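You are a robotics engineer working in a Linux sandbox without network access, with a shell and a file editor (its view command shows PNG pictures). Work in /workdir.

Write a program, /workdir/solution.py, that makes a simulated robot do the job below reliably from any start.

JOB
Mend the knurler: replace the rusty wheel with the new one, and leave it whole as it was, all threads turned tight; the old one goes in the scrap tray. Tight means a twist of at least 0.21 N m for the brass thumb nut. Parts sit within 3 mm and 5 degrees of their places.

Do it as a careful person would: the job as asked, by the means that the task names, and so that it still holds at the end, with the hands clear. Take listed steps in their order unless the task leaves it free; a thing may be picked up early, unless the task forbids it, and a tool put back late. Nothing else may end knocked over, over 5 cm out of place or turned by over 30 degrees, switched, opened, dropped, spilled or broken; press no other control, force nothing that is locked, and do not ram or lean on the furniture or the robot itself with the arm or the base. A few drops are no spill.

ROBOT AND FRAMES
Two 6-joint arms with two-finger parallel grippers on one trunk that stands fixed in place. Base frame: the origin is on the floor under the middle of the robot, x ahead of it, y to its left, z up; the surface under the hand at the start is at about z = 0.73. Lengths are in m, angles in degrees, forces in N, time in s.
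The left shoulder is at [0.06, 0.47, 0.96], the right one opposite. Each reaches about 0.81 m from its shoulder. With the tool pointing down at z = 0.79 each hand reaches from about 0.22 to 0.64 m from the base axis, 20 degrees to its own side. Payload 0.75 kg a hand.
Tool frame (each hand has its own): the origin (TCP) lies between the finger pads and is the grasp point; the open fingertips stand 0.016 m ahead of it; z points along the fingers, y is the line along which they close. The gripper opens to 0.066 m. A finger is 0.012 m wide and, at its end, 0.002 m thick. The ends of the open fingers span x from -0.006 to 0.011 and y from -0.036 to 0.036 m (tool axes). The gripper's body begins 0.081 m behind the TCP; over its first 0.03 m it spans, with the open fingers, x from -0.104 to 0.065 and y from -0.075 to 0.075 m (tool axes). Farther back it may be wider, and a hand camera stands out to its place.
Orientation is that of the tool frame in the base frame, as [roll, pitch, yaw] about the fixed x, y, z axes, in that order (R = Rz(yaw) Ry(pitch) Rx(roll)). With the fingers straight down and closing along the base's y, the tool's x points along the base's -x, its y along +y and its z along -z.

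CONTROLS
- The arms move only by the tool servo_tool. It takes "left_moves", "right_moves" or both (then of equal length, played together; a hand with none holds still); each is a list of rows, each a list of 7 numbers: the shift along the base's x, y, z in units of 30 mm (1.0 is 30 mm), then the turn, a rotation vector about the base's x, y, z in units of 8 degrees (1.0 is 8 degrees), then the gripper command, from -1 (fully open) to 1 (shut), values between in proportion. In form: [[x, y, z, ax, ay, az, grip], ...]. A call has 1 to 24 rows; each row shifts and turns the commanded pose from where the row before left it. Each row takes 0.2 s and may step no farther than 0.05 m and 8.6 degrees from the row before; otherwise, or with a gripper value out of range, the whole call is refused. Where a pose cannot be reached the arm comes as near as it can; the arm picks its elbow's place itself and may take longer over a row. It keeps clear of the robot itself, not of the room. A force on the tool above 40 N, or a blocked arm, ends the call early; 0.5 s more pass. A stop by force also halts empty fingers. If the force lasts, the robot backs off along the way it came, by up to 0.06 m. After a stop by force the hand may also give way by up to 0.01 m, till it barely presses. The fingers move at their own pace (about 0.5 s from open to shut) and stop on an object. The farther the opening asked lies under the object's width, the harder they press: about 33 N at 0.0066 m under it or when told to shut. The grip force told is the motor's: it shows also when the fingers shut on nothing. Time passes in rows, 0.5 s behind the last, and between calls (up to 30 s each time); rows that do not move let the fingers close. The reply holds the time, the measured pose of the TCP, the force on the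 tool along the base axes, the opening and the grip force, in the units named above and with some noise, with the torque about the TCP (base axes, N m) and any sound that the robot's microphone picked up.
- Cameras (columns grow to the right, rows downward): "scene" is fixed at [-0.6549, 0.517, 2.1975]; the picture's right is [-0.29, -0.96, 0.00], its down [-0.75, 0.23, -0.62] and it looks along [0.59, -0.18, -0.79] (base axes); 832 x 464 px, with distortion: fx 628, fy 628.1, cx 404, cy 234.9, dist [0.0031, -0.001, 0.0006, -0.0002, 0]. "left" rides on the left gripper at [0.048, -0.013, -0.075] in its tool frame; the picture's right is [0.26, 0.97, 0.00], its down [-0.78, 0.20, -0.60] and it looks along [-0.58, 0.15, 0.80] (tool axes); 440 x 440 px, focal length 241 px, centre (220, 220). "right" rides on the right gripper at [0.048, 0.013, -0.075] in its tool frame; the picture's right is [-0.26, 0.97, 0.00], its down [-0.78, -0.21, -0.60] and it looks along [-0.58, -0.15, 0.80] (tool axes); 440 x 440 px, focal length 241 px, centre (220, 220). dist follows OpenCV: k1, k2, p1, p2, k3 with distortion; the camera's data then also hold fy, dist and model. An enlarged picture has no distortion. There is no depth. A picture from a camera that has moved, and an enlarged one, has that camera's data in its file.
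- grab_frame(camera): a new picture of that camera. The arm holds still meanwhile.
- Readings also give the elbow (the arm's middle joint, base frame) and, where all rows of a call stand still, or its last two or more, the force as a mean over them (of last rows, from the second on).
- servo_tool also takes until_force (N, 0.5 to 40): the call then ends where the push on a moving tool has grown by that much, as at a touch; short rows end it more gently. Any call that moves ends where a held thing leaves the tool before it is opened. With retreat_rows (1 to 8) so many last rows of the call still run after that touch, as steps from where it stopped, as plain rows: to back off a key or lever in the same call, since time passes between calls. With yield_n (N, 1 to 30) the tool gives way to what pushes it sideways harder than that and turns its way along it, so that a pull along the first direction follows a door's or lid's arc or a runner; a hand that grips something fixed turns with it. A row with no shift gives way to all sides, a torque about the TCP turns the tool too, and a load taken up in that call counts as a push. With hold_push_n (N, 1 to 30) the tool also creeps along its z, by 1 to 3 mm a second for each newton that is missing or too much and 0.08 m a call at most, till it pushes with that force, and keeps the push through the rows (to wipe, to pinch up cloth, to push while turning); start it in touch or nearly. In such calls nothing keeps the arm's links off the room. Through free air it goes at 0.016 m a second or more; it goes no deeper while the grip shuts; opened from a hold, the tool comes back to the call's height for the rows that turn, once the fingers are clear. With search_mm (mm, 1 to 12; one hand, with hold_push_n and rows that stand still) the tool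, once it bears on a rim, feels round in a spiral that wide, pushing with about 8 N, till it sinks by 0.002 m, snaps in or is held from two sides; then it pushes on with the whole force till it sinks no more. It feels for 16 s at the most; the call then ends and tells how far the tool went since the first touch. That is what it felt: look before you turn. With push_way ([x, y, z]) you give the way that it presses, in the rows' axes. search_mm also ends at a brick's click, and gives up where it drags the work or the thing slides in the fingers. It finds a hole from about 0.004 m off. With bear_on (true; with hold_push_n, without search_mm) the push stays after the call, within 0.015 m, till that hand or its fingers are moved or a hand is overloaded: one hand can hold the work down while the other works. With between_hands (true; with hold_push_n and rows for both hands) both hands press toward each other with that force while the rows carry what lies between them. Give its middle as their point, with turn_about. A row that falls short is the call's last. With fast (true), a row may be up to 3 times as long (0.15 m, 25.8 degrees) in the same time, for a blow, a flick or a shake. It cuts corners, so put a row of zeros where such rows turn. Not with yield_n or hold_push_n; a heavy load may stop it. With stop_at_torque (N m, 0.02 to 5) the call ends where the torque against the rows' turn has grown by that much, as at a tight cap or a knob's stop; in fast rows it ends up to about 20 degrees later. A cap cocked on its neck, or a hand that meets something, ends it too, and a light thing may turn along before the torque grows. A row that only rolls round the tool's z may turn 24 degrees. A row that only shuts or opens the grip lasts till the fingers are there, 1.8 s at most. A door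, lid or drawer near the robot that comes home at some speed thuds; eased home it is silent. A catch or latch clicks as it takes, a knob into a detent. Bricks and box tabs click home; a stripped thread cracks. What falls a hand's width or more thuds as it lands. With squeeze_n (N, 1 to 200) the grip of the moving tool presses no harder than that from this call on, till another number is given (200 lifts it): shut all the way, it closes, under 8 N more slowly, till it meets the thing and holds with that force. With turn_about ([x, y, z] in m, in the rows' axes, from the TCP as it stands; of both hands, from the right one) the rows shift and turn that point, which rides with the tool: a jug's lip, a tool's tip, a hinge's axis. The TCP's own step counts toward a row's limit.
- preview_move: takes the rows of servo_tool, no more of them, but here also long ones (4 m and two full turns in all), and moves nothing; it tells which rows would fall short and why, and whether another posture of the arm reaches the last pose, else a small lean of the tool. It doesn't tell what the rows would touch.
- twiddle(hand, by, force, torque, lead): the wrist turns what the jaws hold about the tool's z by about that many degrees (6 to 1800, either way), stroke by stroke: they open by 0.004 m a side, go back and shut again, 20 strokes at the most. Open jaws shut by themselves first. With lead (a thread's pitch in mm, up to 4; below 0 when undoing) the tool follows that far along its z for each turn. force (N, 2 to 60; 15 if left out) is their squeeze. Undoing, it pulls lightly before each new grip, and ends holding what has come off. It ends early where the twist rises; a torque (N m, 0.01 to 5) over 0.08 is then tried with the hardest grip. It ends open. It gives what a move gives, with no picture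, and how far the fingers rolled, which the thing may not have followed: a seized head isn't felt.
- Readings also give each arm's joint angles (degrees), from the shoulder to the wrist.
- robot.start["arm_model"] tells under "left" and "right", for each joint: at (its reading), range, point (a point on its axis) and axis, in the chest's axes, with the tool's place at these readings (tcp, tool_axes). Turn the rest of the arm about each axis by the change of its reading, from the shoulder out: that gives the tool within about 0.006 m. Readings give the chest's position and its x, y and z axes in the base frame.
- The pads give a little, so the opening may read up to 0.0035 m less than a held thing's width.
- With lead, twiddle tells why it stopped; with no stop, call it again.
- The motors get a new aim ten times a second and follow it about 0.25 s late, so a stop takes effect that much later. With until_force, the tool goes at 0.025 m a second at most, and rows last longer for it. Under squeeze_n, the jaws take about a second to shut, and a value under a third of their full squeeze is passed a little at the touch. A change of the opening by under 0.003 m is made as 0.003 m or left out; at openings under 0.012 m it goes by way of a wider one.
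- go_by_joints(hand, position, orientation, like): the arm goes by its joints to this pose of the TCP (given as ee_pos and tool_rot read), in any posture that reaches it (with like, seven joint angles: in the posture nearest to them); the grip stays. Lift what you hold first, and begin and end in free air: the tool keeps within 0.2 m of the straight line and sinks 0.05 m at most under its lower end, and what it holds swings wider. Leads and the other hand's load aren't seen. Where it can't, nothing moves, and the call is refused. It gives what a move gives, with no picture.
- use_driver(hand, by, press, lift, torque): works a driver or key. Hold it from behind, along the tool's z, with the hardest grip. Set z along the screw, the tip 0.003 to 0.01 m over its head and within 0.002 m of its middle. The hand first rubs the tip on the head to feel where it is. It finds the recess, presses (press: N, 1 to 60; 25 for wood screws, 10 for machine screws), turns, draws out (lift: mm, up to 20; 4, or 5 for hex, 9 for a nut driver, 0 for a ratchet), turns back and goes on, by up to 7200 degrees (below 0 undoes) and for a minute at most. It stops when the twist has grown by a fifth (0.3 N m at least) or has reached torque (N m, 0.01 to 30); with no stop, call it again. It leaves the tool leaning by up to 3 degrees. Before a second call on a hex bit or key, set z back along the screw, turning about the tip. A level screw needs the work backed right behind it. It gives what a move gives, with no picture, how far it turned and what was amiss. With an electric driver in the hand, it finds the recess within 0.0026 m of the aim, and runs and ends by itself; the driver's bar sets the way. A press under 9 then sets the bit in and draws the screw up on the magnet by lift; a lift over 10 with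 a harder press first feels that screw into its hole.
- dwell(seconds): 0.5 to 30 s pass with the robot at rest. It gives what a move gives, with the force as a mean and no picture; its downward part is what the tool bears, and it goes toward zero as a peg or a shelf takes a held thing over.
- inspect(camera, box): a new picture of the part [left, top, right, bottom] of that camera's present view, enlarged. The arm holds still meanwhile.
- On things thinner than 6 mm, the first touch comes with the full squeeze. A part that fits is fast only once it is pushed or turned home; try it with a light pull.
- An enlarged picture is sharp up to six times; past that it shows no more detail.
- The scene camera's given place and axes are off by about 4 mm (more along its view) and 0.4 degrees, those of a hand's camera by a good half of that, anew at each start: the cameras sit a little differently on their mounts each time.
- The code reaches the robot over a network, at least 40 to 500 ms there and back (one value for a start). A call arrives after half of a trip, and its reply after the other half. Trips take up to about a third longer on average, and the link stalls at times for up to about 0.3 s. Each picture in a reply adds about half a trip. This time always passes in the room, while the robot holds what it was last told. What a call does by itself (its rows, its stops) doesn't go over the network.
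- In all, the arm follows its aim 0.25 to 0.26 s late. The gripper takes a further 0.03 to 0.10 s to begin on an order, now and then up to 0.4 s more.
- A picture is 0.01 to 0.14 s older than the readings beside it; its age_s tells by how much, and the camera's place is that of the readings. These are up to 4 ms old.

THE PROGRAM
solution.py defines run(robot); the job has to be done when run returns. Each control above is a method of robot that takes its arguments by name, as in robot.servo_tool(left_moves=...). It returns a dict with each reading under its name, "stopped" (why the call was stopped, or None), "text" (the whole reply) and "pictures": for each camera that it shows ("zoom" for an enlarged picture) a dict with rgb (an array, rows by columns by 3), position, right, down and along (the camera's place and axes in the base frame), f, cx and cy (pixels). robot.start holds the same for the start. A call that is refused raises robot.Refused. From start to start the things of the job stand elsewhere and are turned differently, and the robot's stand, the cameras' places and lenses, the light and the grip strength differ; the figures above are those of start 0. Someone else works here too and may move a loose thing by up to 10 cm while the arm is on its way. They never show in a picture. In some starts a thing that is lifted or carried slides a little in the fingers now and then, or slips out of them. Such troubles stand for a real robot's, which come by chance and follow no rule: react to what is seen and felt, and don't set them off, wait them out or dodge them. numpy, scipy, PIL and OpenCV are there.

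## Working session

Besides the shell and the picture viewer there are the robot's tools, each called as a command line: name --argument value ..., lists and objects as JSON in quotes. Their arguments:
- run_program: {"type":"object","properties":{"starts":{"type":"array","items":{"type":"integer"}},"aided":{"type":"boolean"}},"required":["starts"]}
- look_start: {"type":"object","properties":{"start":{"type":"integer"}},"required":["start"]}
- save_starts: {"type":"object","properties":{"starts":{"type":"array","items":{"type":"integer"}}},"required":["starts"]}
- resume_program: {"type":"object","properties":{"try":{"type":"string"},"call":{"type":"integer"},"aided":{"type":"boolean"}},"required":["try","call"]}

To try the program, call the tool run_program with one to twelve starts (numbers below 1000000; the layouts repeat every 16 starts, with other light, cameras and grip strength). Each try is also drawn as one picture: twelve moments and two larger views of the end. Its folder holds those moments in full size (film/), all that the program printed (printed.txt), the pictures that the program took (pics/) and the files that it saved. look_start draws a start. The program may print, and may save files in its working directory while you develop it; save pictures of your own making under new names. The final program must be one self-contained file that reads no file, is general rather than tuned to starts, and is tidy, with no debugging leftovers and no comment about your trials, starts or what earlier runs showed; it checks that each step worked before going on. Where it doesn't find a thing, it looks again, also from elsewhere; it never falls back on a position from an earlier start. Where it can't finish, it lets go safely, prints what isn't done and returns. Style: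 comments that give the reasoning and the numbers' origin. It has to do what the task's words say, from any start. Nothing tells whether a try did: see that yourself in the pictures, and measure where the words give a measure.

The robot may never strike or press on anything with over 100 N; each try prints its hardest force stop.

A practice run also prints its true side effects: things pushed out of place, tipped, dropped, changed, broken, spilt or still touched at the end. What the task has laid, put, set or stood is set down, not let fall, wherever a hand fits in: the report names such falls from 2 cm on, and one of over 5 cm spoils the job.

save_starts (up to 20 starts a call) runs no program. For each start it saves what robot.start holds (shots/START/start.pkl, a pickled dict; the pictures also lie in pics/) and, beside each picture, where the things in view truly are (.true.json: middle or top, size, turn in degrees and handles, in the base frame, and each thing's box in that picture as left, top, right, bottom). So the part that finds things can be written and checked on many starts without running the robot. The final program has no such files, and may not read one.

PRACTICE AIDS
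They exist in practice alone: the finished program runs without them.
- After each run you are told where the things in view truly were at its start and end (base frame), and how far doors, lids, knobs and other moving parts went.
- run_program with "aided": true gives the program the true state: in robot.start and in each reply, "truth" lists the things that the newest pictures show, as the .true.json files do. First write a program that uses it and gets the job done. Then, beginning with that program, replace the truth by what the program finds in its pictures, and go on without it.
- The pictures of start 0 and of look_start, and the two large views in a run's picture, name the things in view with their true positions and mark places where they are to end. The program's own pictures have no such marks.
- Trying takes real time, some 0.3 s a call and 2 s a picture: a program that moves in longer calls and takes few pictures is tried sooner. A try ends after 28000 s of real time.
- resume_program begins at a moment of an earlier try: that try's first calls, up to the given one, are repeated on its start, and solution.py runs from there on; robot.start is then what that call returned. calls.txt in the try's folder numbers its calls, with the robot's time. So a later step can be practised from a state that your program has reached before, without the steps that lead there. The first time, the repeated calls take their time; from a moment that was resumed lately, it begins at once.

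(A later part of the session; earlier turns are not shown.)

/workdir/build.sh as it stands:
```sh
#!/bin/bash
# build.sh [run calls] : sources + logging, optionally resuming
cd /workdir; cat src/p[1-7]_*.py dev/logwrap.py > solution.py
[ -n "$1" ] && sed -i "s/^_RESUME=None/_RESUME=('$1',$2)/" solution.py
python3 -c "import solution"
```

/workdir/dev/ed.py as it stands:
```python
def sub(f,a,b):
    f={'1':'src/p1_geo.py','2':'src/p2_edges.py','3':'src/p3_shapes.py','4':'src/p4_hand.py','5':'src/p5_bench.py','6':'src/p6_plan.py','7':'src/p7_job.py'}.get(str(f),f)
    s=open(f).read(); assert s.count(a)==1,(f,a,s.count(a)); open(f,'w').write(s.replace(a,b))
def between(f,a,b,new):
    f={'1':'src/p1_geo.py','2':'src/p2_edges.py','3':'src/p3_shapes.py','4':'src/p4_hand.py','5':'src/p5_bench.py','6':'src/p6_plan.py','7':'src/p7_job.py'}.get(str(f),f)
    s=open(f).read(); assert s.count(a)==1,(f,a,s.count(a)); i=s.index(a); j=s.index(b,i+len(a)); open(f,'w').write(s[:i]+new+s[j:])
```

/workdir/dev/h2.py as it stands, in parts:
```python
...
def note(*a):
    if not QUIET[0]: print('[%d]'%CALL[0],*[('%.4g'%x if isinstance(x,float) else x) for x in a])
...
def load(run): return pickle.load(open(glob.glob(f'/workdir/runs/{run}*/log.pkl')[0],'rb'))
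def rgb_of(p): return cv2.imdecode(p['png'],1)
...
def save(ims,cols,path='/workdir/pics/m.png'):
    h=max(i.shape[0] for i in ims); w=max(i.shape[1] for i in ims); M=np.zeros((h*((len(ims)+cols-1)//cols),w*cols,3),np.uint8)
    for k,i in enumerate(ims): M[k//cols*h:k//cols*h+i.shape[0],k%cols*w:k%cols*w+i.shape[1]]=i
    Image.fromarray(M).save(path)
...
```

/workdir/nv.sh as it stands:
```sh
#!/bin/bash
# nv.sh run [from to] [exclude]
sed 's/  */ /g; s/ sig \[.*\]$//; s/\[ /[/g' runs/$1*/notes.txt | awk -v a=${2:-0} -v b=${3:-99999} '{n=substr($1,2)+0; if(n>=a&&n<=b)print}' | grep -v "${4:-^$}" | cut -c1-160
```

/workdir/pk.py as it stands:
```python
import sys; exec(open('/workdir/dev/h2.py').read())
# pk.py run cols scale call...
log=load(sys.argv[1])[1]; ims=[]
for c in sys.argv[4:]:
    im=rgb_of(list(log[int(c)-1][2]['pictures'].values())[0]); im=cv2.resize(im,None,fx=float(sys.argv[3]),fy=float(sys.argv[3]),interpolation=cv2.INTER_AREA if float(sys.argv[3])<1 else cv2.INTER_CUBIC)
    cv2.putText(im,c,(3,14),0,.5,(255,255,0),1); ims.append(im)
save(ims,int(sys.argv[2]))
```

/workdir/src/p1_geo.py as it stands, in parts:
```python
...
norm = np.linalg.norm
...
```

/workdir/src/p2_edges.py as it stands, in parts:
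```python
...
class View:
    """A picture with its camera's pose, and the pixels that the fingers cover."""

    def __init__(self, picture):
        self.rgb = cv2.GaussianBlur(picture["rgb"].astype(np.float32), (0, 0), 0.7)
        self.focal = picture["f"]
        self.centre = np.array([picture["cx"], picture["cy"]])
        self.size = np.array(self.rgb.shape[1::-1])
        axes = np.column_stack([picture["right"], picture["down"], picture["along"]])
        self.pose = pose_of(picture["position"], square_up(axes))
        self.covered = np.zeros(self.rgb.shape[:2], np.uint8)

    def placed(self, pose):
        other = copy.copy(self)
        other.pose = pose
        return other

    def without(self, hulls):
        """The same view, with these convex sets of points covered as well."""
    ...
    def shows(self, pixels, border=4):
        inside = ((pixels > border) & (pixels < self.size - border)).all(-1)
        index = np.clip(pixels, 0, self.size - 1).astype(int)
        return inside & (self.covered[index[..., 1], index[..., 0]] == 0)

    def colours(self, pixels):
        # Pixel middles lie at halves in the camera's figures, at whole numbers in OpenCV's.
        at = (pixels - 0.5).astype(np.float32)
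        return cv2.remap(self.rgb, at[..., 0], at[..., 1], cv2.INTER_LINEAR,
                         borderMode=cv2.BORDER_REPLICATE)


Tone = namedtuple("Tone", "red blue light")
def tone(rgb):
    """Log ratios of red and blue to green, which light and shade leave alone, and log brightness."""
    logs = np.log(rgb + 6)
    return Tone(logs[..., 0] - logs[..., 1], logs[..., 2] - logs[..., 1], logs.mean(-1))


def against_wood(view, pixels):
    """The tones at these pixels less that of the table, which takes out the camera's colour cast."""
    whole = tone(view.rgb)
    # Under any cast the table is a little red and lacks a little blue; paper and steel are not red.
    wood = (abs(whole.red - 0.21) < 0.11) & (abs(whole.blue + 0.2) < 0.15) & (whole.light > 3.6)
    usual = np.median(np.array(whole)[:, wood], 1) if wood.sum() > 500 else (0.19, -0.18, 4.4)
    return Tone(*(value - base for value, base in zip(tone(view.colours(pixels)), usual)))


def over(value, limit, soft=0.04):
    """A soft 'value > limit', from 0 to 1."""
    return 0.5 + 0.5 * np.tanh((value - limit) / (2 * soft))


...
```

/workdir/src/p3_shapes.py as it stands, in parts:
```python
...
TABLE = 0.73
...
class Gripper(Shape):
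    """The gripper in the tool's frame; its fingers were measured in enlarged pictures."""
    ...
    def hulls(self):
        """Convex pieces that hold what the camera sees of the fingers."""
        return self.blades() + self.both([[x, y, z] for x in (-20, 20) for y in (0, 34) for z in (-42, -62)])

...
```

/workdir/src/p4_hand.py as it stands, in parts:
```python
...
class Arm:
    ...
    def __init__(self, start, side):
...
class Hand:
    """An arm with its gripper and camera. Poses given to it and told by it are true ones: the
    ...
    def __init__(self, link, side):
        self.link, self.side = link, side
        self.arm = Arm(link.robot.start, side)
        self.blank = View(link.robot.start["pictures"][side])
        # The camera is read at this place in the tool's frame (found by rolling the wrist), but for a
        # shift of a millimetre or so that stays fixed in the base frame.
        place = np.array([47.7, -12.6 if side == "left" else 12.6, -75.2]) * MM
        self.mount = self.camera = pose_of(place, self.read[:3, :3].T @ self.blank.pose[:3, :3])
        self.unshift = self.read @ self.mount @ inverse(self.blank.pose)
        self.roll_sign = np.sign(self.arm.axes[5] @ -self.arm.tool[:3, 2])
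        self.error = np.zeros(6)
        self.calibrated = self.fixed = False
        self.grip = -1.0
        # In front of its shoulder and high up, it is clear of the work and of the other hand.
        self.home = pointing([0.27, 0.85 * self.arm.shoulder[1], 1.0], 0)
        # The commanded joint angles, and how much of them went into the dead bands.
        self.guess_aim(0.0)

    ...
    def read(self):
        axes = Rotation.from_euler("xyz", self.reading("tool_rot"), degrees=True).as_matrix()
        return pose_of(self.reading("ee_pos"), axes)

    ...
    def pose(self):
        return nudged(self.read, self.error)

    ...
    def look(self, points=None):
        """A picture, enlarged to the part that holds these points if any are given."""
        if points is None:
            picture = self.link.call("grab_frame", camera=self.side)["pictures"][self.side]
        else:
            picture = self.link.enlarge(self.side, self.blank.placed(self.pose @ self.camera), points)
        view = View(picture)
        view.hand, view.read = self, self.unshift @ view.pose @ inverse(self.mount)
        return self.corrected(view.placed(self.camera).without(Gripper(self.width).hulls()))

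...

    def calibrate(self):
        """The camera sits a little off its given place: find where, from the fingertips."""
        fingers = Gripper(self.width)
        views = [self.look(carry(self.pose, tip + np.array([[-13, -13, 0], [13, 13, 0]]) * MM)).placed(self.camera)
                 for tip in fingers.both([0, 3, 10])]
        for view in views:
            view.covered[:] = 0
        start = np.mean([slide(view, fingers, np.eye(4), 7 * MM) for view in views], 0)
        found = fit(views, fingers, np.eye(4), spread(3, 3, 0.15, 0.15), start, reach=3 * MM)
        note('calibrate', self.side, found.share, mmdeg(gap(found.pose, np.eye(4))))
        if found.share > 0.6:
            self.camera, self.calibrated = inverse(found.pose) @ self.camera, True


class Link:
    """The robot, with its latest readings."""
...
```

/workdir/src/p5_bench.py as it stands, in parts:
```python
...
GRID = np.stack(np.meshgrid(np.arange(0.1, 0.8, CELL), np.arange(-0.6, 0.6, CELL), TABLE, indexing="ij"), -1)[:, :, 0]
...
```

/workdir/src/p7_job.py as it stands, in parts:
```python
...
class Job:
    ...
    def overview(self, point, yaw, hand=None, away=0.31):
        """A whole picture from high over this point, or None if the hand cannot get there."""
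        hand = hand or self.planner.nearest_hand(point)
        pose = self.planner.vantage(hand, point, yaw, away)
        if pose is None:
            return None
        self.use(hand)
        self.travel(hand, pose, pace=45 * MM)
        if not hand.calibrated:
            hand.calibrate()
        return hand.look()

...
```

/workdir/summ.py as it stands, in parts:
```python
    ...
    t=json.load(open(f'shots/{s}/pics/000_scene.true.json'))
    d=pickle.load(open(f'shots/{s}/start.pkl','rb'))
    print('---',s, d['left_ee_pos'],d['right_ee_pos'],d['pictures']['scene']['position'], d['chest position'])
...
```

run_program --starts '[65,66,68,69,72,67]' --aided true

```text
start 65: the program ran to its end; ended at 339 s after 188 calls; force stops 0; side effects: none; picture: runs/026_start65/film.png
truly, at the start (base frame, m): new wheel middle [0.286, 0.094, 0.741], turned -63.0 degrees; yellow bridge middle [0.377, 0.035, 0.786], turned -90.0 degrees; brass thumb nut middle [0.377, 0.093, 0.799], turned -90.0 degrees; brass thumb nut middle [0.377, -0.023, 0.799], turned -90.0 degrees; rusty wheel middle [0.377, 0.035, 0.769], turned -90.0 degrees; scrap tray top [0.359, -0.128, 0.734], turned 77.0 degrees; scrap tray middle [0.359, -0.128, 0.745], turned -103.0 degrees; black lids middle [0.387, 0.34, 0.738], turned -90.0 degrees; stirrers middle [0.262, 0.34, 0.738], turned -6.0 degrees; sample box right side middle [0.358, 0.43, 0.731], turned to 0.0 degrees (shut 90.0, open 0.0); sample box right back ear middle [0.458, 0.43, 0.731], turned to 0.0 degrees (shut 90.0, open 0.0); sample box right front ear middle [0.256, 0.43, 0.731], turned to -0.0 degrees (shut 90.0, open 0.0); leaflet middle [0.672, 0.069, 0.863], turned -71.0 degrees; red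 plug middle [0.445, -0.408, 0.737], turned 180.0 degrees; blue plug middle [0.405, -0.444, 0.737], turned 180.0 degrees; sample box right lid wing middle [0.557, 0.44, 0.731], turned to 0.0 degrees (shut 90.0, open 0.0)
truly, at the end (base frame, m): 
truly, parts that move: sample box right side turns from 90 (shut) to 0 (open) degrees: 0 at the start, 0 to 0 on the way, 0 at the end; sample box right back ear turns from 90 (shut) to 0 (open) degrees: 0 at the start, 0 to 0 on the way, 0 at the end; sample box right front ear turns from 90 (shut) to 0 (open) degrees: -0 at the start, -0 to -0 on the way, -0 at the end; sample box right lid wing turns from 90 (shut) to 0 (open) degrees: 0 at the start, 0 to 0 on the way, 0 at the end; sample box front wall turns from 90 (shut) to 0 (open) degrees: -0 at the start, -0 to -0 on the way, -0 at the end; sample box wall top turns from 90 (shut) to 0 (open) degrees: -0 at the start, -0 to -0 on the way, -0 at the end; sample box inner wall turns from 90 (shut) to 0 (open) degrees: 0 at the start, 0 to 0 on the way, 0 at the end; sample box back wall turns from 90 (shut) to 0 (open) degrees: -0 at the start, -0 to -0 on the way, -0 at the end

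start 66: the program ran to its end; ended at 472 s after 248 calls; force stops 0; side effects: none; picture: runs/026_start66/film.png
truly, at the start (base frame, m): new wheel middle [0.418, 0.199, 0.741], turned 180.0 degrees; yellow bridge middle [0.427, 0.035, 0.786], turned -90.0 degrees; brass thumb nut middle [0.427, 0.093, 0.799], turned -90.0 degrees; brass thumb nut middle [0.427, -0.023, 0.799], turned -90.0 degrees; rusty wheel middle [0.427, 0.035, 0.769], turned -90.0 degrees; scrap tray top [0.348, -0.128, 0.734], turned -168.0 degrees; scrap tray middle [0.348, -0.128, 0.745], turned 12.0 degrees; stirrers middle [0.312, 0.34, 0.738], turned -6.0 degrees; black lids middle [0.437, 0.34, 0.738], turned -90.0 degrees; sample box right side middle [0.408, 0.43, 0.731], turned to 0.0 degrees (shut 90.0, open 0.0); sample box right front ear middle [0.306, 0.43, 0.731], turned to -0.0 degrees (shut 90.0, open 0.0); sample box right back ear middle [0.508, 0.43, 0.731], turned to 0.0 degrees (shut 90.0, open 0.0); leaflet middle [0.698, -0.007, 0.863], turned -94.0 degrees
truly, at the end (base frame, m): new wheel middle [0.311, 0.143, 0.741], turned 168.0 degrees; yellow bridge middle [0.365, 0.038, 0.746], turned -99.0 degrees; brass thumb nut middle [0.289, 0.232, 0.738], turned 6.0 degrees; brass thumb nut middle [0.463, -0.188, 0.738], turned 15.0 degrees; rusty wheel middle [0.427, 0.035, 0.769], turned -90.0 degrees; scrap tray top [0.348, -0.128, 0.734], turned -168.0 degrees; scrap tray middle [0.348, -0.128, 0.745], turned 12.0 degrees; stirrers middle [0.312, 0.34, 0.738], turned -6.0 degrees; black lids middle [0.437, 0.34, 0.738], turned -90.0 degrees; leaflet middle [0.698, -0.007, 0.863], turned -94.0 degrees; blue plug middle [0.455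, -0.444, 0.737], turned 180.0 degrees; red plug middle [0.495, -0.408, 0.737], turned 180.0 degrees; black plug middle [0.535, -0.444, 0.737], turned 180.0 degrees; sample box right side middle [0.408, 0.43, 0.731], turned to 0.0 degrees (shut 90.0, open 0.0); sample box right front ear middle [0.306, 0.43, 0.731], turned to -0.0 degrees (shut 90.0, open 0.0); yellow plug middle [0.575, -0.408, 0.737], turned 180.0 degrees
truly, parts that move: sample box right side turns from 90 (shut) to 0 (open) degrees: 0 at the start, 0 to 0 on the way, 0 at the end; sample box right front ear turns from 90 (shut) to 0 (open) degrees: -0 at the start, -0 to -0 on the way, -0 at the end; sample box right back ear turns from 90 (shut) to 0 (open) degrees: 0 at the start, 0 to 0 on the way, 0 at the end; sample box inner wall turns from 90 (shut) to 0 (open) degrees: 0 at the start, 0 to 0 on the way, 0 at the end; sample box wall top turns from 90 (shut) to 0 (open) degrees: -0 at the start, -0 to -0 on the way, -0 at the end; sample box front wall turns from 90 (shut) to 0 (open) degrees: -0 at the start, -0 to -0 on the way, -0 at the end; sample box left front ear turns from 90 (shut) to 0 (open) degrees: -0 at the start, -0 to -0 on the way, -0 at the end; sample box right lid wing turns from 90 (shut) to 0 (open) degrees: 0 at the start, 0 to 0 on the way, 0 at the end
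Trying again: the left hand was stopped: stopped in row 1 (left hand): the held thing left the tool; the commanded pose is now the measured one

start 68: the program ran to its end; ended at 395 s after 239 calls; force stops 0; side effects: none; picture: runs/026_start68/film.png
truly, at the start (base frame, m): new wheel middle [0.367, 0.175, 0.741], turned -91.0 degrees; yellow bridge middle [0.377, -0.015, 0.786], turned -90.0 degrees; brass thumb nut middle [0.377, 0.043, 0.799], turned -90.0 degrees; brass thumb nut middle [0.377, -0.073, 0.799], turned -90.0 degrees; rusty wheel middle [0.377, -0.015, 0.769], turned -90.0 degrees; scrap tray top [0.338, -0.191, 0.734], turned 60.0 degrees; scrap tray middle [0.338, -0.191, 0.745], turned -120.0 degrees; black lids middle [0.387, 0.29, 0.738], turned -90.0 degrees; stirrers middle [0.262, 0.29, 0.738], turned -6.0 degrees; leaflet middle [0.625, 0.0, 0.863], turned -94.0 degrees; sample box right side middle [0.358, 0.38, 0.731], turned to 0.0 degrees (shut 90.0, open 0.0); sample box right front ear middle [0.256, 0.38, 0.731], turned to -0.0 degrees (shut 90.0, open 0.0); sample box right back ear middle [0.458, 0.38, 0.731], turned to 0.0 degrees (shut 90.0, open 0.0)
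truly, at the end (base frame, m): 
truly, parts that move: sample box right side turns from 90 (shut) to 0 (open) degrees: 0 at the start, 0 to 0 on the way, 0 at the end; sample box right front ear turns from 90 (shut) to 0 (open) degrees: -0 at the start, -0 to -0 on the way, -0 at the end; sample box right back ear turns from 90 (shut) to 0 (open) degrees: 0 at the start, 0 to 0 on the way, 0 at the end; sample box front wall turns from 90 (shut) to 0 (open) degrees: -0 at the start, -0 to -0 on the way, -0 at the end; sample box wall top turns from 90 (shut) to 0 (open) degrees: -0 at the start, -0 to -0 on the way, -0 at the end; sample box inner wall turns from 90 (shut) to 0 (open) degrees: 0 at the start, 0 to 0 on the way, 0 at the end; sample box right lid wing turns from 90 (shut) to 0 (open) degrees: 0 at the start, 0 to 0 on the way, 0 at the end

start 69: the program ran to its end; ended at 783 s after 464 calls; force stops 0; side effects: none; picture: runs/026_start69/film.png
truly, at the start (base frame, m): new wheel middle [0.383, 0.004, 0.741], turned -108.0 degrees; yellow bridge middle [0.419, 0.115, 0.786], turned -45.0 degrees; brass thumb nut middle [0.378, 0.156, 0.799], turned -45.0 degrees; brass thumb nut middle [0.46, 0.074, 0.799], turned -45.0 degrees; rusty wheel middle [0.419, 0.115, 0.769], turned -45.0 degrees; scrap tray top [0.546, -0.032, 0.734], turned 126.0 degrees; leaflet middle [0.628, 0.3, 0.863], turned -49.0 degrees; scrap tray middle [0.546, -0.032, 0.745], turned -54.0 degrees; black lids middle [0.21, 0.337, 0.738], turned -45.0 degrees; sample box right back ear middle [0.197, 0.451, 0.731], turned to 0.0 degrees (shut 90.0, open 0.0); sample box right lid wing middle [0.259, 0.528, 0.731], turned to 0.0 degrees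 (shut 90.0, open 0.0); sample box right side middle [0.126, 0.381, 0.731], turned to 0.0 degrees (shut 90.0, open 0.0)
truly, at the end (base frame, m): new wheel middle [0.351, -0.014, 0.741], turned -3.0 degrees; yellow bridge middle [0.488, 0.193, 0.735], turned -43.0 degrees; brass thumb nut middle [0.321, 0.209, 0.738], turned -88.0 degrees; brass thumb nut middle [0.492, 0.119, 0.738], turned 48.0 degrees; rusty wheel middle [0.419, 0.115, 0.769], turned -46.0 degrees; scrap tray top [0.546, -0.032, 0.734], turned 126.0 degrees; black lids middle [0.21, 0.337, 0.738], turned -45.0 degrees; sample box right side middle [0.126, 0.381, 0.731], turned to 0.0 degrees (shut 90.0, open 0.0); sample box right back ear middle [0.197, 0.451, 0.731], turned to 0.0 degrees (shut 90.0, open 0.0); leaflet middle [0.628, 0.3, 0.863], turned -49.0 degrees; sample box right lid wing middle [0.259, 0.528, 0.731], turned to 0.0 degrees (shut 90.0, open 0.0); scrap tray middle [0.546, -0.032, 0.745], turned -54.0 degrees; sample box back wall middle [0.112, 0.536, 0.731], turned to -0.0 degrees (shut 90.0, open 0.0); sample box lid middle [0.179, 0.604, 0.731], turned to 0.0 degrees (shut 90.0, open 0.0)
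truly, parts that move: sample box right back ear turns from 90 (shut) to 0 (open) degrees: 0 at the start, 0 to 0 on the way, 0 at the end; sample box right lid wing turns from 90 (shut) to 0 (open) degrees: 0 at the start, 0 to 0 on the way, 0 at the end; sample box right side turns from 90 (shut) to 0 (open) degrees: 0 at the start, 0 to 0 on the way, 0 at the end; sample box back wall turns from 90 (shut) to 0 (open) degrees: -0 at the start, -0 to -0 on the way, -0 at the end; sample box lid turns from 90 (shut) to 0 (open) degrees: 0 at the start, 0 to 0 on the way, 0 at the end; sample box lid flap turns from 90 (shut) to 0 (open) degrees: 0 at the start, 0 to 0 on the way, 0 at the end; sample box left lid wing turns from 90 (shut) to 0 (open) degrees: 0 at the start, 0 to 0 on the way, 0 at the end

start 72: the program ran to its end; ended at 32 s after 25 calls; force stops 0; side effects: none; picture: runs/026_start72/film.png
truly, at the start (base frame, m): new wheel middle [0.267, 0.181, 0.741], turned -37.0 degrees; yellow bridge middle [0.377, 0.085, 0.786], turned -90.0 degrees; brass thumb nut middle [0.377, 0.143, 0.799], turned -90.0 degrees; brass thumb nut middle [0.377, 0.027, 0.799], turned -90.0 degrees; rusty wheel middle [0.377, 0.085, 0.769], turned -90.0 degrees; scrap tray top [0.32, -0.097, 0.734], turned 71.0 degrees; scrap tray middle [0.32, -0.097, 0.745], turned -109.0 degrees; leaflet middle [0.618, 0.122, 0.863], turned -100.0 degrees; red plug middle [0.445, -0.358, 0.737], turned 180.0 degrees; stirrers middle [0.262, 0.39, 0.738], turned -6.0 degrees; black lids middle [0.387, 0.39, 0.738], turned -90.0 degrees; blue plug middle [0.405, -0.394, 0.737], turned 180.0 degrees
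truly, at the end (base frame, m): new wheel middle [0.267, 0.181, 0.741], turned -37.0 degrees; yellow bridge middle [0.377, 0.085, 0.786], turned -90.0 degrees; brass thumb nut middle [0.377, 0.143, 0.799], turned -90.0 degrees; brass thumb nut middle [0.377, 0.027, 0.799], turned -90.0 degrees; rusty wheel middle [0.377, 0.085, 0.769], turned -90.0 degrees; scrap tray top [0.32, -0.097, 0.734], turned 71.0 degrees; stirrers middle [0.262, 0.39, 0.738], turned -6.0 degrees; black lids middle [0.387, 0.39, 0.738], turned -90.0 degrees; scrap tray middle [0.32, -0.097, 0.745], turned -109.0 degrees; sample box right side middle [0.358, 0.48, 0.731], turned to 0.0 degrees (shut 90.0, open 0.0); sample box front wall middle [0.258, 0.6, 0.731], turned to -0.0 degrees (shut 90.0, open 0.0); sample box right back ear middle [0.458, 0.48, 0.731], turned to 0.0 degrees (shut 90.0, open 0.0); sample box wall top middle [0.231, 0.6, 0.731], turned to -0.0 degrees (shut 90.0, open 0.0); sample box inner wall middle [0.205, 0.6, 0.731], turned to 0.0 degrees (shut 90.0, open 0.0); leaflet middle [0.618, 0.122, 0.863], turned -100.0 degrees; sample box middle [0.358, 0.6, 0.731], turned -90.0 degrees
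truly, parts that move: sample box right front ear turns from 90 (shut) to 0 (open) degrees: -0 at the start, -0 to -0 on the way, -0 at the end; sample box right side turns from 90 (shut) to 0 (open) degrees: 0 at the start, 0 to 0 on the way, 0 at the end; sample box front wall turns from 90 (shut) to 0 (open) degrees: -0 at the start, -0 to -0 on the way, -0 at the end; sample box wall top turns from 90 (shut) to 0 (open) degrees: -0 at the start, -0 to -0 on the way, -0 at the end; sample box right back ear turns from 90 (shut) to 0 (open) degrees: 0 at the start, 0 to 0 on the way, 0 at the end; sample box inner wall turns from 90 (shut) to 0 (open) degrees: 0 at the start, 0 to 0 on the way, 0 at the end
back (most recent call last):
  File "solution.py", line 1699, in run
    try: _run(rec)
         ~~~~^^^^^
  File "solution.py", line 1618, in run
    job.prepare()
    ~~~~~~~~~~~^^
  File "solution.py", line 1569, in prepare
    self.survey()
    ~~~~~~~~~~~^^
  File "solution.py", line 1216, in survey
    raise Trouble("the knurler was not found")
<run_path>.Trouble: the knurler was not found

start 67: the program ran to its end; ended at 549 s after 294 calls; force stops 1, the hardest at 40 N; side effects: none; picture: runs/026_start67/film.png
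truly, at the start (base frame, m): new wheel middle [0.357, 0.152, 0.741], turned -170.0 degrees; yellow bridge middle [0.377, -0.065, 0.786], turned -90.0 degrees; brass thumb nut middle [0.377, -0.007, 0.799], turned -90.0 degrees; brass thumb nut middle [0.377, -0.123, 0.799], turned -90.0 degrees; rusty wheel middle [0.377, -0.065, 0.769], turned -90.0 degrees; scrap tray top [0.378, -0.241, 0.734], turned 76.0 degrees; scrap tray middle [0.378, -0.241, 0.745], turned -104.0 degrees; black lids middle [0.387, 0.24, 0.738], turned -90.0 degrees; stirrers middle [0.262, 0.24, 0.738], turned -6.0 degrees; sample box right side middle [0.358, 0.33, 0.731], turned to 0.0 degrees (shut 90.0, open 0.0); sample box right front ear middle [0.256, 0.33, 0.731], turned to -0.0 degrees (shut 90.0, open 0.0); sample box right back ear middle [0.458, 0.33, 0.731], turned to 0.0 degrees (shut 90.0, open 0.0); leaflet middle [0.628, -0.066, 0.863], turned -87.0 degrees; sample box right lid wing middle [0.556, 0.34, 0.731], turned to 0.0 degrees (shut 90.0, open 0.0); red plug middle [0.445, -0.508, 0.737], turned 180.0 degrees; sample box middle [0.358, 0.45, 0.731], turned -90.0 degrees
truly, at the end (base frame, m): new wheel middle [0.285, -0.034, 0.751], turned -173.0 degrees; yellow bridge middle [0.281, 0.02, 0.735], turned -95.0 degrees; brass thumb nut middle [0.313, -0.119, 0.738], turned -67.0 degrees; brass thumb nut middle [0.272, -0.144, 0.738], turned 137.0 degrees; rusty wheel middle [0.377, -0.065, 0.769], turned -90.0 degrees; scrap tray top [0.378, -0.241, 0.734], turned 76.0 degrees; scrap tray middle [0.378, -0.241, 0.745], turned -104.0 degrees; sample box front wall middle [0.258, 0.45, 0.731], turned to -0.0 degrees (shut 90.0, open 0.0); sample box wall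 top middle [0.231, 0.45, 0.731], turned to -0.0 degrees (shut 90.0, open 0.0); stirrers middle [0.262, 0.24, 0.738], turned -6.0 degrees; sample box inner wall middle [0.205, 0.45, 0.731], turned to 0.0 degrees (shut 90.0, open 0.0); sample box right front ear middle [0.256, 0.33, 0.731], turned to -0.0 degrees (shut 90.0, open 0.0); sample box middle [0.358, 0.45, 0.731], turned -90.0 degrees; black lids middle [0.387, 0.24, 0.738], turned -90.0 degrees; sample box right side middle [0.358, 0.33, 0.731], turned to 0.0 degrees (shut 90.0, open 0.0); sample box left front ear middle [0.256, 0.57, 0.731], turned to -0.0 degrees (shut 90.0, open 0.0)
truly, parts that move: sample box right side turns from 90 (shut) to 0 (open) degrees: 0 at the start, 0 to 0 on the way, 0 at the end; sample box right front ear turns from 90 (shut) to 0 (open) degrees: -0 at the start, -0 to -0 on the way, -0 at the end; sample box right back ear turns from 90 (shut) to 0 (open) degrees: 0 at the start, 0 to 0 on the way, 0 at the end; sample box right lid wing turns from 90 (shut) to 0 (open) degrees: 0 at the start, 0 to 0 on the way, 0 at the end; sample box front wall turns from 90 (shut) to 0 (open) degrees: -0 at the start, -0 to -0 on the way, -0 at the end; sample box wall top turns from 90 (shut) to 0 (open) degrees: -0 at the start, -0 to -0 on the way, -0 at the end; sample box inner wall turns from 90 (shut) to 0 (open) degrees: 0 at the start, 0 to 0 on the way, 0 at the end; sample box left front ear turns from 90 (shut) to 0 (open) degrees: -0 at the start, -0 to -0 on the way, -0 at the end
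```

```bash
cd /workdir && ./nv.sh 026_start72 | head -30; python3 pk.py 026_start72 4 0.8 $(python3 - <<'EOF'
import pickle
st,log=pickle.load(open('/workdir/runs/026_start72/log.pkl','rb'))
print(*[i+1 for i,(n,k,r) in enumerate(log) if n=='grab_frame'][:4])
EOF
); for d in runs/026*; do echo $d; grep "DROP\|DEAD\|SETBACK" $d/notes.txt | sed 's/  */ /g; s/DROP //; s/ yaw.*//' | cut -c1-90 | awk '!/was 0 .* tilt 0 foot -?0/' ; grep -c "was 0 .* tilt 0 foot -\?0" $d/notes.txt; done
```

```text
[5] calibrate left 0.9598 [2.12 0.72 -1.33 0.01 0.05 -0.01]
[10] calibrate right 0.9605 [-0.03 0.27 2.05 0.01 0.05 -0.06]
[11] fix right True False 0.05588 159 err [0. 0. 0. 0. 0. 0.]
[25] Traceback (most recent call last):
 File "solution.py", line 1699, in run
 try: _run(rec)
 ~~~~^^^^^
 File "solution.py", line 1618, in run
 job.prepare()
 ~~~~~~~~~~~^^
 File "solution.py", line 1569, in prepare
 self.survey()
 ~~~~~~~~~~~^^
 File "solution.py", line 1216, in survey
 raise Trouble("the knurler was not found")
<run_path>.Trouble: the knurler was not found
[25] real 38 s cpu 4 clock [None]
runs/026_start65
[147] bridge was 0 w 32 tilt 16 foot 14 at [-83. 17. 23.]
[167] DEAD unseen a thumb nut
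[180] DEAD unseen a thumb nut
[186] DEAD missed the new wheel
[188] DEAD noleg the bridge
3
runs/026_start66
[91] SETBACK the left hand was stopped: stopped in row 1 (left hand): the held thing left 
[145] SETBACK the right hand was stopped: stopped in row 6 (right hand): the held thing le
[158] wheel was 0 w 48 tilt 20 foot -2 at [-169. -85. 18.]
[170] DEAD missed a thumb nut
[190] wheel was 20 w 42 tilt 0 foot 0 at [-112. -72. 11.]
[209] wheel was 0 w 46 tilt 163 foot -3 at [ -80. -108. 17.]
[230] DEAD missed the new wheel
[242] bridge was 0 w 32 tilt 90 foot 0 at [ -3. -62. 16.]
[248] DEAD noleg the bridge
3
runs/026_start67
[119] nut was 0 w 29 tilt 180 foot 0 at [ 51. -183. 8.]
[165] nut was 180 w 17 tilt 180 foot 0 at [ 14. -104. 8.]
[190] nut was 180 w 28 tilt 144 foot -2 at [-30. -68. 15.]
[207] wheel was 0 w 47 tilt 180 foot 10 at [-67. -96. 21.]
[224] nut was 0 w 29 tilt 180 foot 0 at [ -2. -59. 8.]
[230] DEAD noleg the bridge
[238] DEAD missed a thumb nut
[248] SETBACK the right hand was stopped: stopped in row 1 (right hand): the force on the 
[260] wheel was 180 w 46 tilt 0 foot 10 at [-37. -84. 21.]
[274] wheel was 0 w 46 tilt 180 foot 10 at [-25. -88. 21.]
[288] wheel was 180 w 48 tilt 0 foot 10 at [-31. -92. 21.]
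4
runs/026_start68
[119] nut was 0 w 28 tilt 180 foot 0 at [114. 71. 8.]
[135] DEAD missed the new wheel
[166] nut was 180 w 29 tilt 180 foot 0 at [107. 80. 8.]
[183] nut was 0 w 28 tilt 180 foot 0 at [-127. -34. 8.]
[200] nut was 180 w 28 tilt 180 foot 0 at [108. 93. 8.]
[213] DEAD missed a thumb nut
[227] DEAD unseen the bridge
[239] DEAD unseen a thumb nut
2
runs/026_start69
[159] nut was 0 w 29 tilt 180 foot 0 at [-23. 167. 8.]
[196] nut was 180 w 29 tilt 180 foot 0 at [-23. 163. 8.]
[234] nut was 180 w 28 tilt 180 foot 14 at [41. 30. 22.]
[251] nut was 0 w 28 tilt 180 foot 0 at [-146. 28. 8.]
[268] wheel was 0 w 48 tilt 180 foot 0 at [ 25. -120. 11.]
[285] nut was 180 w 28 tilt 180 foot 14 at [40. 33. 22.]
[310] nut was 180 w 28 tilt 180 foot 0 at [-140. 10. 8.]
[329] nut was 180 w 28 tilt 180 foot 0 at [49. 55. 8.]
[345] nut was 180 w 28 tilt 180 foot 0 at [-140. -3. 8.]
[362] wheel was 180 w 48 tilt 180 foot 0 at [ 54. -177. 11.]
[378] DEAD missed a thumb nut
[398] nut was 180 w 28 tilt 180 foot 0 at [-138. -4. 8.]
[414] nut was 180 w 28 tilt 180 foot 0 at [-135. 5. 8.]
[430] wheel was 180 w 47 tilt 180 foot 0 at [ 43. -139. 11.]
[458] nut was 180 w 28 tilt 180 foot 0 at [-136. -3. 8.]
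12
runs/026_start72
0
```

View /workdir/pics/m.png

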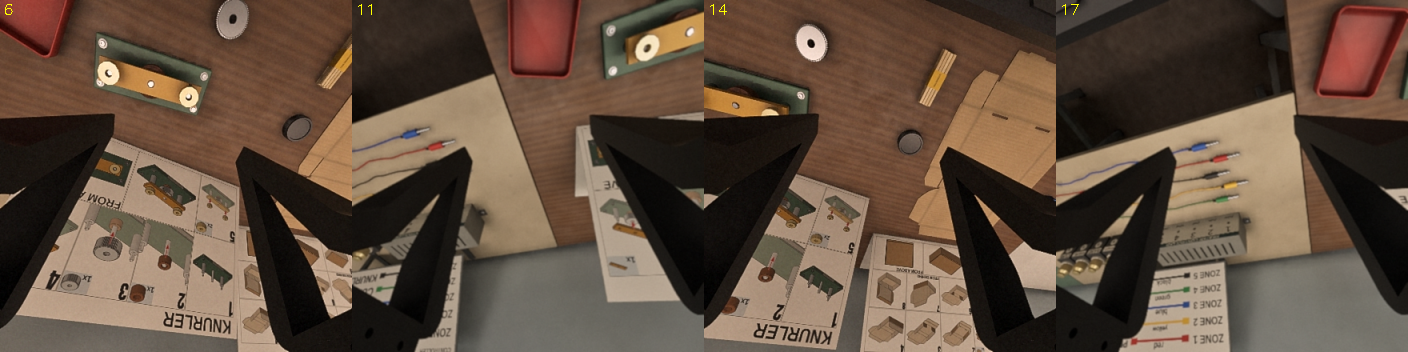

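save_starts --starts '[72,100,101,102,103,104,105,106,107,108,109,110,111,112,113,114,115,116,117,118]'

```text
shots/72: start.pkl, pics/000_scene.true.json, pics/000_right.true.json, pics/000_left.true.json
shots/100: start.pkl, pics/000_scene.true.json, pics/000_right.true.json, pics/000_left.true.json
shots/101: start.pkl, pics/000_scene.true.json, pics/000_right.true.json, pics/000_left.true.json
shots/102: start.pkl, pics/000_scene.true.json, pics/000_right.true.json, pics/000_left.true.json
shots/103: start.pkl, pics/000_scene.true.json, pics/000_right.true.json, pics/000_left.true.json
shots/104: start.pkl, pics/000_scene.true.json, pics/000_right.true.json, pics/000_left.true.json
shots/105: start.pkl, pics/000_scene.true.json, pics/000_right.true.json, pics/000_left.true.json
shots/106: start.pkl, pics/000_scene.true.json, pics/000_right.true.json, pics/000_left.true.json
shots/107: start.pkl, pics/000_scene.true.json, pics/000_right.true.json, pics/000_left.true.json
shots/108: start.pkl, pics/000_scene.true.json, pics/000_right.true.json, pics/000_left.true.json
shots/109: start.pkl, pics/000_scene.true.json, pics/000_right.true.json, pics/000_left.true.json
shots/110: start.pkl, pics/000_scene.true.json, pics/000_right.true.json, pics/000_left.true.json
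shots/111: start.pkl, pics/000_scene.true.json, pics/000_right.true.json, pics/000_left.true.json
shots/112: start.pkl, pics/000_scene.true.json, pics/000_right.true.json, pics/000_left.true.json
shots/113: start.pkl, pics/000_scene.true.json, pics/000_right.true.json, pics/000_left.true.json
shots/114: start.pkl, pics/000_scene.true.json, pics/000_right.true.json, pics/000_left.true.json
shots/115: start.pkl, pics/000_scene.true.json, pics/000_right.true.json, pics/000_left.true.json
shots/116: start.pkl, pics/000_scene.true.json, pics/000_right.true.json, pics/000_left.true.json
shots/117: start.pkl, pics/000_scene.true.json, pics/000_right.true.json, pics/000_left.true.json
shots/118: start.pkl, pics/000_scene.true.json, pics/000_right.true.json, pics/000_left.true.json
```

```bash
cd /workdir && cat > t34.py <<'EOF'
exec(open('dev/h2.py').read())
st,log=load('026_start72')
for c in (6,11,14):
    v=View(list(log[c-1][2]['pictures'].values())[0]|{'rgb':rgb_of(list(log[c-1][2]['pictures'].values())[0])})
    w=tone(v.rgb); wood=(abs(w.red-0.21)<0.11)&(abs(w.blue+0.2)<0.15)&(w.light>3.6)
    print(c,'used',np.median(np.array(w)[:,wood],1),wood.sum())
    if c==6:
        for name,(x,y) in dict(wood=(300,90),wood2=(60,110),paper=(200,330),bridge=(165,100),green=(200,125),wheel=(280,15),finger=(30,170),card=(425,190),tray=(30,20)).items(): print('  ',name,np.array(w)[:,y-2:y+3,x-2:x+3].mean((1,2)))
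EOF
python3 t34.py
```

```text
6 used [ 0.16 -0.15  5.03] 57834
   wood [ 0.35 -0.3   4.44]
   wood2 [ 0.35 -0.28  4.5 ]
   paper [ 0.46 -0.38  4.15]
   bridge [ 0.35 -0.6   4.86]
   green [ 0.06 -0.28  4.56]
   wheel [ 0.12 -0.09  4.87]
   finger [ 0.55 -0.2   2.94]
   card [ 0.3  -0.37  4.9 ]
   tray [ 0.79 -0.15  4.51]
11 used [ 0.2  -0.22  4.55] 73487
14 used [ 0.16 -0.15  4.98] 54151
```

save_starts --starts '[119,120,121,122,123,124,125,126,127,128,129,130,131,132,133,134,135,136,137,138]'

```text
shots/119: start.pkl, pics/000_scene.true.json, pics/000_right.true.json, pics/000_left.true.json
shots/120: start.pkl, pics/000_scene.true.json, pics/000_right.true.json, pics/000_left.true.json
shots/121: start.pkl, pics/000_scene.true.json, pics/000_right.true.json, pics/000_left.true.json
shots/122: start.pkl, pics/000_scene.true.json, pics/000_right.true.json, pics/000_left.true.json
shots/123: start.pkl, pics/000_scene.true.json, pics/000_right.true.json, pics/000_left.true.json
shots/124: start.pkl, pics/000_scene.true.json, pics/000_right.true.json, pics/000_left.true.json
shots/125: start.pkl, pics/000_scene.true.json, pics/000_right.true.json, pics/000_left.true.json
shots/126: start.pkl, pics/000_scene.true.json, pics/000_right.true.json, pics/000_left.true.json
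shots/127: start.pkl, pics/000_scene.true.json, pics/000_right.true.json, pics/000_left.true.json
shots/128: start.pkl, pics/000_scene.true.json, pics/000_right.true.json, pics/000_left.true.json
shots/129: start.pkl, pics/000_scene.true.json, pics/000_right.true.json, pics/000_left.true.json
shots/130: start.pkl, pics/000_scene.true.json, pics/000_right.true.json, pics/000_left.true.json
shots/131: start.pkl, pics/000_scene.true.json, pics/000_right.true.json, pics/000_left.true.json
shots/132: start.pkl, pics/000_scene.true.json, pics/000_right.true.json, pics/000_left.true.json
shots/133: start.pkl, pics/000_scene.true.json, pics/000_right.true.json, pics/000_left.true.json
shots/134: start.pkl, pics/000_scene.true.json, pics/000_right.true.json, pics/000_left.true.json
shots/135: start.pkl, pics/000_scene.true.json, pics/000_right.true.json, pics/000_left.true.json
shots/136: start.pkl, pics/000_scene.true.json, pics/000_right.true.json, pics/000_left.true.json
shots/137: start.pkl, pics/000_scene.true.json, pics/000_right.true.json, pics/000_left.true.json
shots/138: start.pkl, pics/000_scene.true.json, pics/000_right.true.json, pics/000_left.true.json
```

```bash
cd /workdir && cat > t35.py <<'EOF'
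exec(open('dev/h2.py').read())
import os
ims=[];rows=[]
for s in sorted(int(d) for d in os.listdir('shots')):
    st=pickle.load(open(f'shots/{s}/start.pkl','rb'))
    for side in ('left','right'):
        v=View(st['pictures'][side]); w=tone(v.rgb)
        ims.append(cv2.putText(cv2.resize(st['pictures'][side]['rgb'],(132,132),interpolation=cv2.INTER_AREA),f'{s}{side[0]}',(2,10),0,.4,(255,255,0)))
save(ims,14)
EOF
python3 t35.py
```

```text
(no output)
```

View /workdir/pics/m.png

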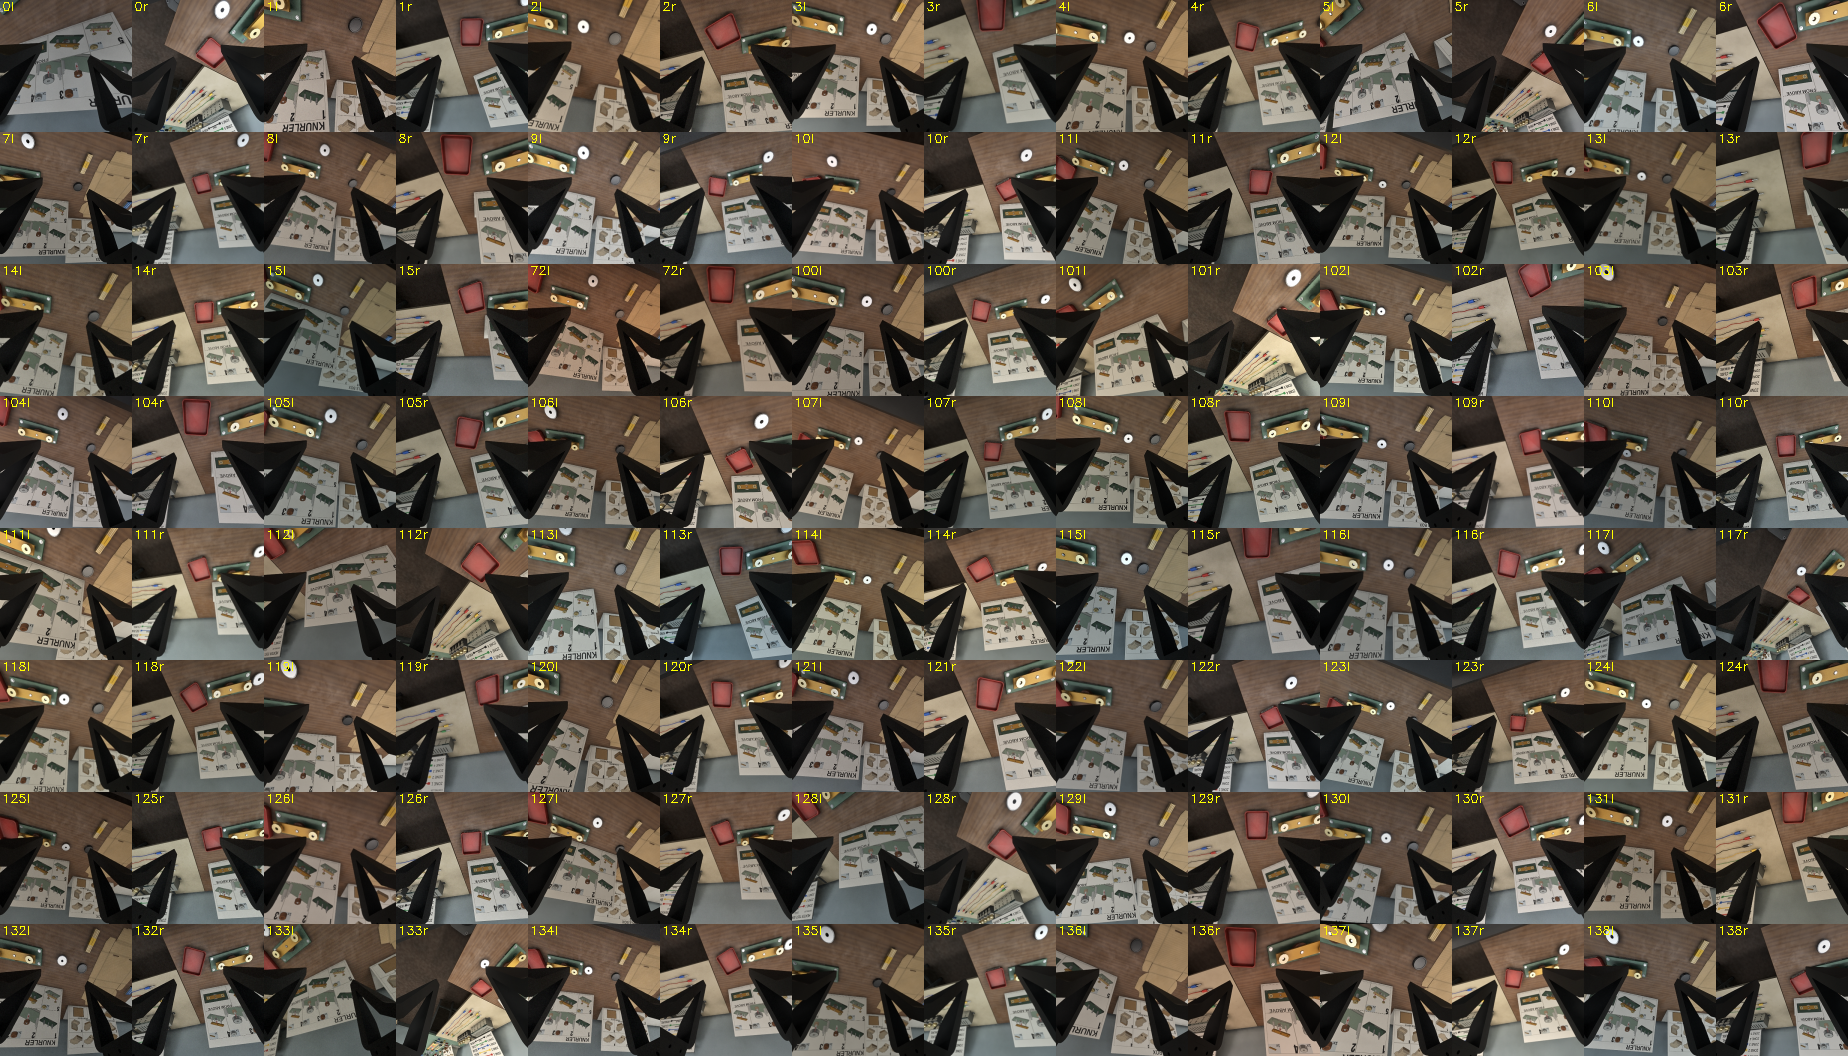

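```bash
cd /workdir && cat > t36.py <<'EOF'
exec(open('dev/h2.py').read())
import os
def wood_of(view):
    pixels = view.pixels(GRID[50:200:2, 200:425:2])
    seen = np.array(tone(view.colours(pixels)))[:, view.shows(pixels)].T
    seen = seen[seen[:, 2] > 3.4]
    warmth = seen[:, 0] - seen[:, 1]
    seen = seen[warmth > np.median(warmth) - 0.05][::5]
    near = norm((seen[:, None] - seen[None, ::8]) / [0.04, 0.04, 0.25], axis=-1) < 1
    return np.median(seen[near[:, near.sum(0).argmax()]], 0), len(seen), near.sum(0).max()/len(seen)
R=[]
for d in sorted(glob.glob('runs/02[0-6]*')):
    if not os.path.exists(d+'/log.pkl'): continue
    st,log=pickle.load(open(d+'/log.pkl','rb'))
    for side in ('left','right'):
        L=[r for n,k,r in log if n=='grab_frame' and k['camera']==side and r[side+'_ee_pos'][2]>0.95][:3]
        out=[]
        for r in L:
            p=r['pictures'][side]; v=View({**p,'rgb':rgb_of(p)})
            h=Hand(Link(type('R',(),{'start':st})),side); h.link.state=r
            v=v.placed(h.camera).without(Gripper(h.width).hulls()).placed(h.pose@h.camera)
            out.append(wood_of(v))
        if out:
            W=np.array([o[0] for o in out]); R.append(W[0])
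            if np.ptp(W[:,:2],axis=0).max()>0.035 or min(o[2] for o in out)<.4 or 'start72' in d: print(d[5:],side,*['%s n%d %.1f'%o for o in out])
R=np.array(R); print(len(R),R.mean(0),R.std(0),R.min(0),R.max(0))
EOF
python3 t36.py
```

```text
Traceback (most recent call last):
  File "/workdir/t36.py", line 16, in <module>
    L=[r for n,k,r in log if n=='grab_frame' and k['camera']==side and r[side+'_ee_pos'][2]>0.95][:3]
                                                                       ~^^^^^^^^^^^^^^^^
KeyError: 'left_ee_pos'
```

```bash
cd /workdir && python3 - <<'EOF'
s=open('t36.py').read()
s=s.replace("L=[r for n,k,r in log if n=='grab_frame' and k['camera']==side and r[side+'_ee_pos'][2]>0.95][:3]","""L=[];last=st
        for n,k,r in log:
            if 'left_ee_pos' in r: last=r
            if n=='grab_frame' and k['camera']==side and last[side+'_ee_pos'][2]>0.95: L.append({**last,**r})
        L=L[:3]""")
open('t36.py','w').write(s)
EOF
python3 t36.py
```

```text
021_start32 left [ 0.29 -0.16  4.38] n683 0.4 [ 0.3  -0.18  4.48] n249 0.6 [ 0.28 -0.16  4.4 ] n445 0.4
026_start72 left [ 0.36 -0.29  4.42] n819 0.7 [ 0.35 -0.29  4.38] n492 0.8 [ 0.35 -0.29  4.37] n392 0.8
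026_start72 right [ 0.29 -0.26  4.51] n610 0.6 [ 0.3  -0.26  4.57] n293 0.3 [ 0.3  -0.26  4.44] n1054 0.7
55 [ 0.22 -0.19  4.48] [0.04 0.03 0.09] [ 0.13 -0.29  4.28] [ 0.36 -0.13  4.75]
```

```bash
cd /workdir && cat > t37.py <<'EOF'
exec(open('dev/h2.py').read())
D=[]
for d in sorted(glob.glob('runs/02[45]*')):
    st,log=pickle.load(open(d+'/log.pkl','rb'))
    for side in ('left','right'):
        W=[]
        for n,k,r in log:
            if n=='grab_frame' and k['camera']==side:
                p=r['pictures'][side]; w=tone(View({**p,'rgb':rgb_of(p)}).rgb)
                wood=(abs(w.red-0.21)<0.11)&(abs(w.blue+0.2)<0.15)&(w.light>3.6)
                W.append(np.median(np.array(w)[:,wood],1))
        D+=[w-W[0] for w in W[1:]]
D=np.array(D); print(len(D),np.percentile(D,[0,2,10,50,90,98,100],axis=0))
EOF
python3 t37.py
```

```text
195 [[-0.12 -0.04 -0.39]
 [-0.02 -0.03 -0.23]
 [-0.01 -0.03 -0.16]
 [ 0.   -0.   -0.05]
 [ 0.02  0.01  0.06]
 [ 0.04  0.02  0.1 ]
 [ 0.04  0.03  0.13]]
```

```bash
cd /workdir && cat > /tmp/e3.py <<'EOF'
exec(open('dev/ed.py').read())
sub(2,'''    def __init__(self, picture):
        self.rgb = cv2.GaussianBlur(picture["rgb"].astype(np.float32), (0, 0), 0.7)
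''','''    def __init__(self, picture, gains=1.0):
        self.rgb = cv2.GaussianBlur((picture["rgb"] * gains).astype(np.float32), (0, 0), 0.7)
''')
between(2,'def against_wood(view, pixels):','def over(','''# Each camera is balanced so that the table shows in this tone.
WOOD = Tone(0.22, -0.19, 4.45)


def against_wood(view, pixels):
    return Tone(*(value - usual for value, usual in zip(tone(view.colours(pixels)), WOOD)))


''')
sub(4,'''        view = View(picture)
''','''        view = View(picture, self.gains)
''')
sub(4,'''        self.calibrated = self.fixed = False
''','''        self.gains = np.ones(3)
        self.calibrated = self.fixed = False
''')
sub(4,'''    def calibrate(self):
''','''    def balance(self):
        """Take out the camera's colour cast. In the middle of the table the wood is warmer than paper
        and steel, and commoner than any other warm colour."""
        view = self.look()
        pixels = view.pixels(np.stack(np.meshgrid(np.linspace(0.2, 0.5, 40), np.linspace(-0.2, 0.25, 60), TABLE), -1)[:, :, 0])
        seen = np.stack(against_wood(view, pixels), -1)[view.shows(pixels)]
        seen = seen[seen[:, 2] > -1]
        if len(seen) > 100:
            warmth = seen[:, 0] - seen[:, 1]
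            seen = seen[warmth > np.median(warmth) - 0.05]
            alike = norm((seen[:, None] - seen[::10]) / [0.04, 0.04, 0.25], axis=-1) < 1
            red, blue, light = np.median(seen[alike[:, alike.sum(0).argmax()]], 0)
            self.gains /= np.exp(np.array([red, 0, blue]) - (red + blue) / 3 + light)
        note('balance', self.side, len(seen), self.gains)

    def calibrate(self):
''')
sub(7,'''        if not hand.calibrated:
''','''        if not hand.calibrated:
            hand.balance()
''')
EOF
python3 /tmp/e3.py && ./build.sh && echo ok; for r in 026_start69 026_start66 026_start67; do grep PIC runs/$r/notes.txt | awk '{printf "%s%s:%s ",$1,$(NF>7?4:4),$5}'; echo; done
```

```text
ok
[165]thumb:nut [202]thumb:nut [240]thumb:nut [257]thumb:nut [274]new:wheel [291]thumb:nut [316]thumb:nut [335]thumb:nut [351]thumb:nut [371]new:wheel [404]thumb:nut [420]thumb:nut [437]new:wheel [464]thumb:nut 
[164]new:wheel [215]new:wheel [248]bridge:90 
[125]thumb:nut [171]thumb:nut [196]thumb:nut [213]new:wheel [230]thumb:nut [266]new:wheel [280]new:wheel [294]new:wheel 
```

```bash
cd /workdir && cat > t38.py <<'EOF'
exec(open('dev/h2.py').read())
ims=[]
for run,cs in (('026_start69',(165,240,274)),('026_start66',(164,215,248)),('026_start67',(196,213)),('026_start65',(153,)),('026_start68',(125,))):
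    log=load(run)[1]
    for c in cs:
        im=cv2.resize(rgb_of(list(log[c-1][2]['pictures'].values())[0]),(330,330),interpolation=cv2.INTER_AREA); cv2.putText(im,f'{run[-2:]} {c}',(3,14),0,.5,(255,255,0),1); ims.append(im)
save(ims,5)
EOF
grep PIC runs/026_start65/notes.txt | cut -c1-60; python3 t38.py
```

```text
[153] PIC the bridge 16 [389.98 114.1  753.  ]
```

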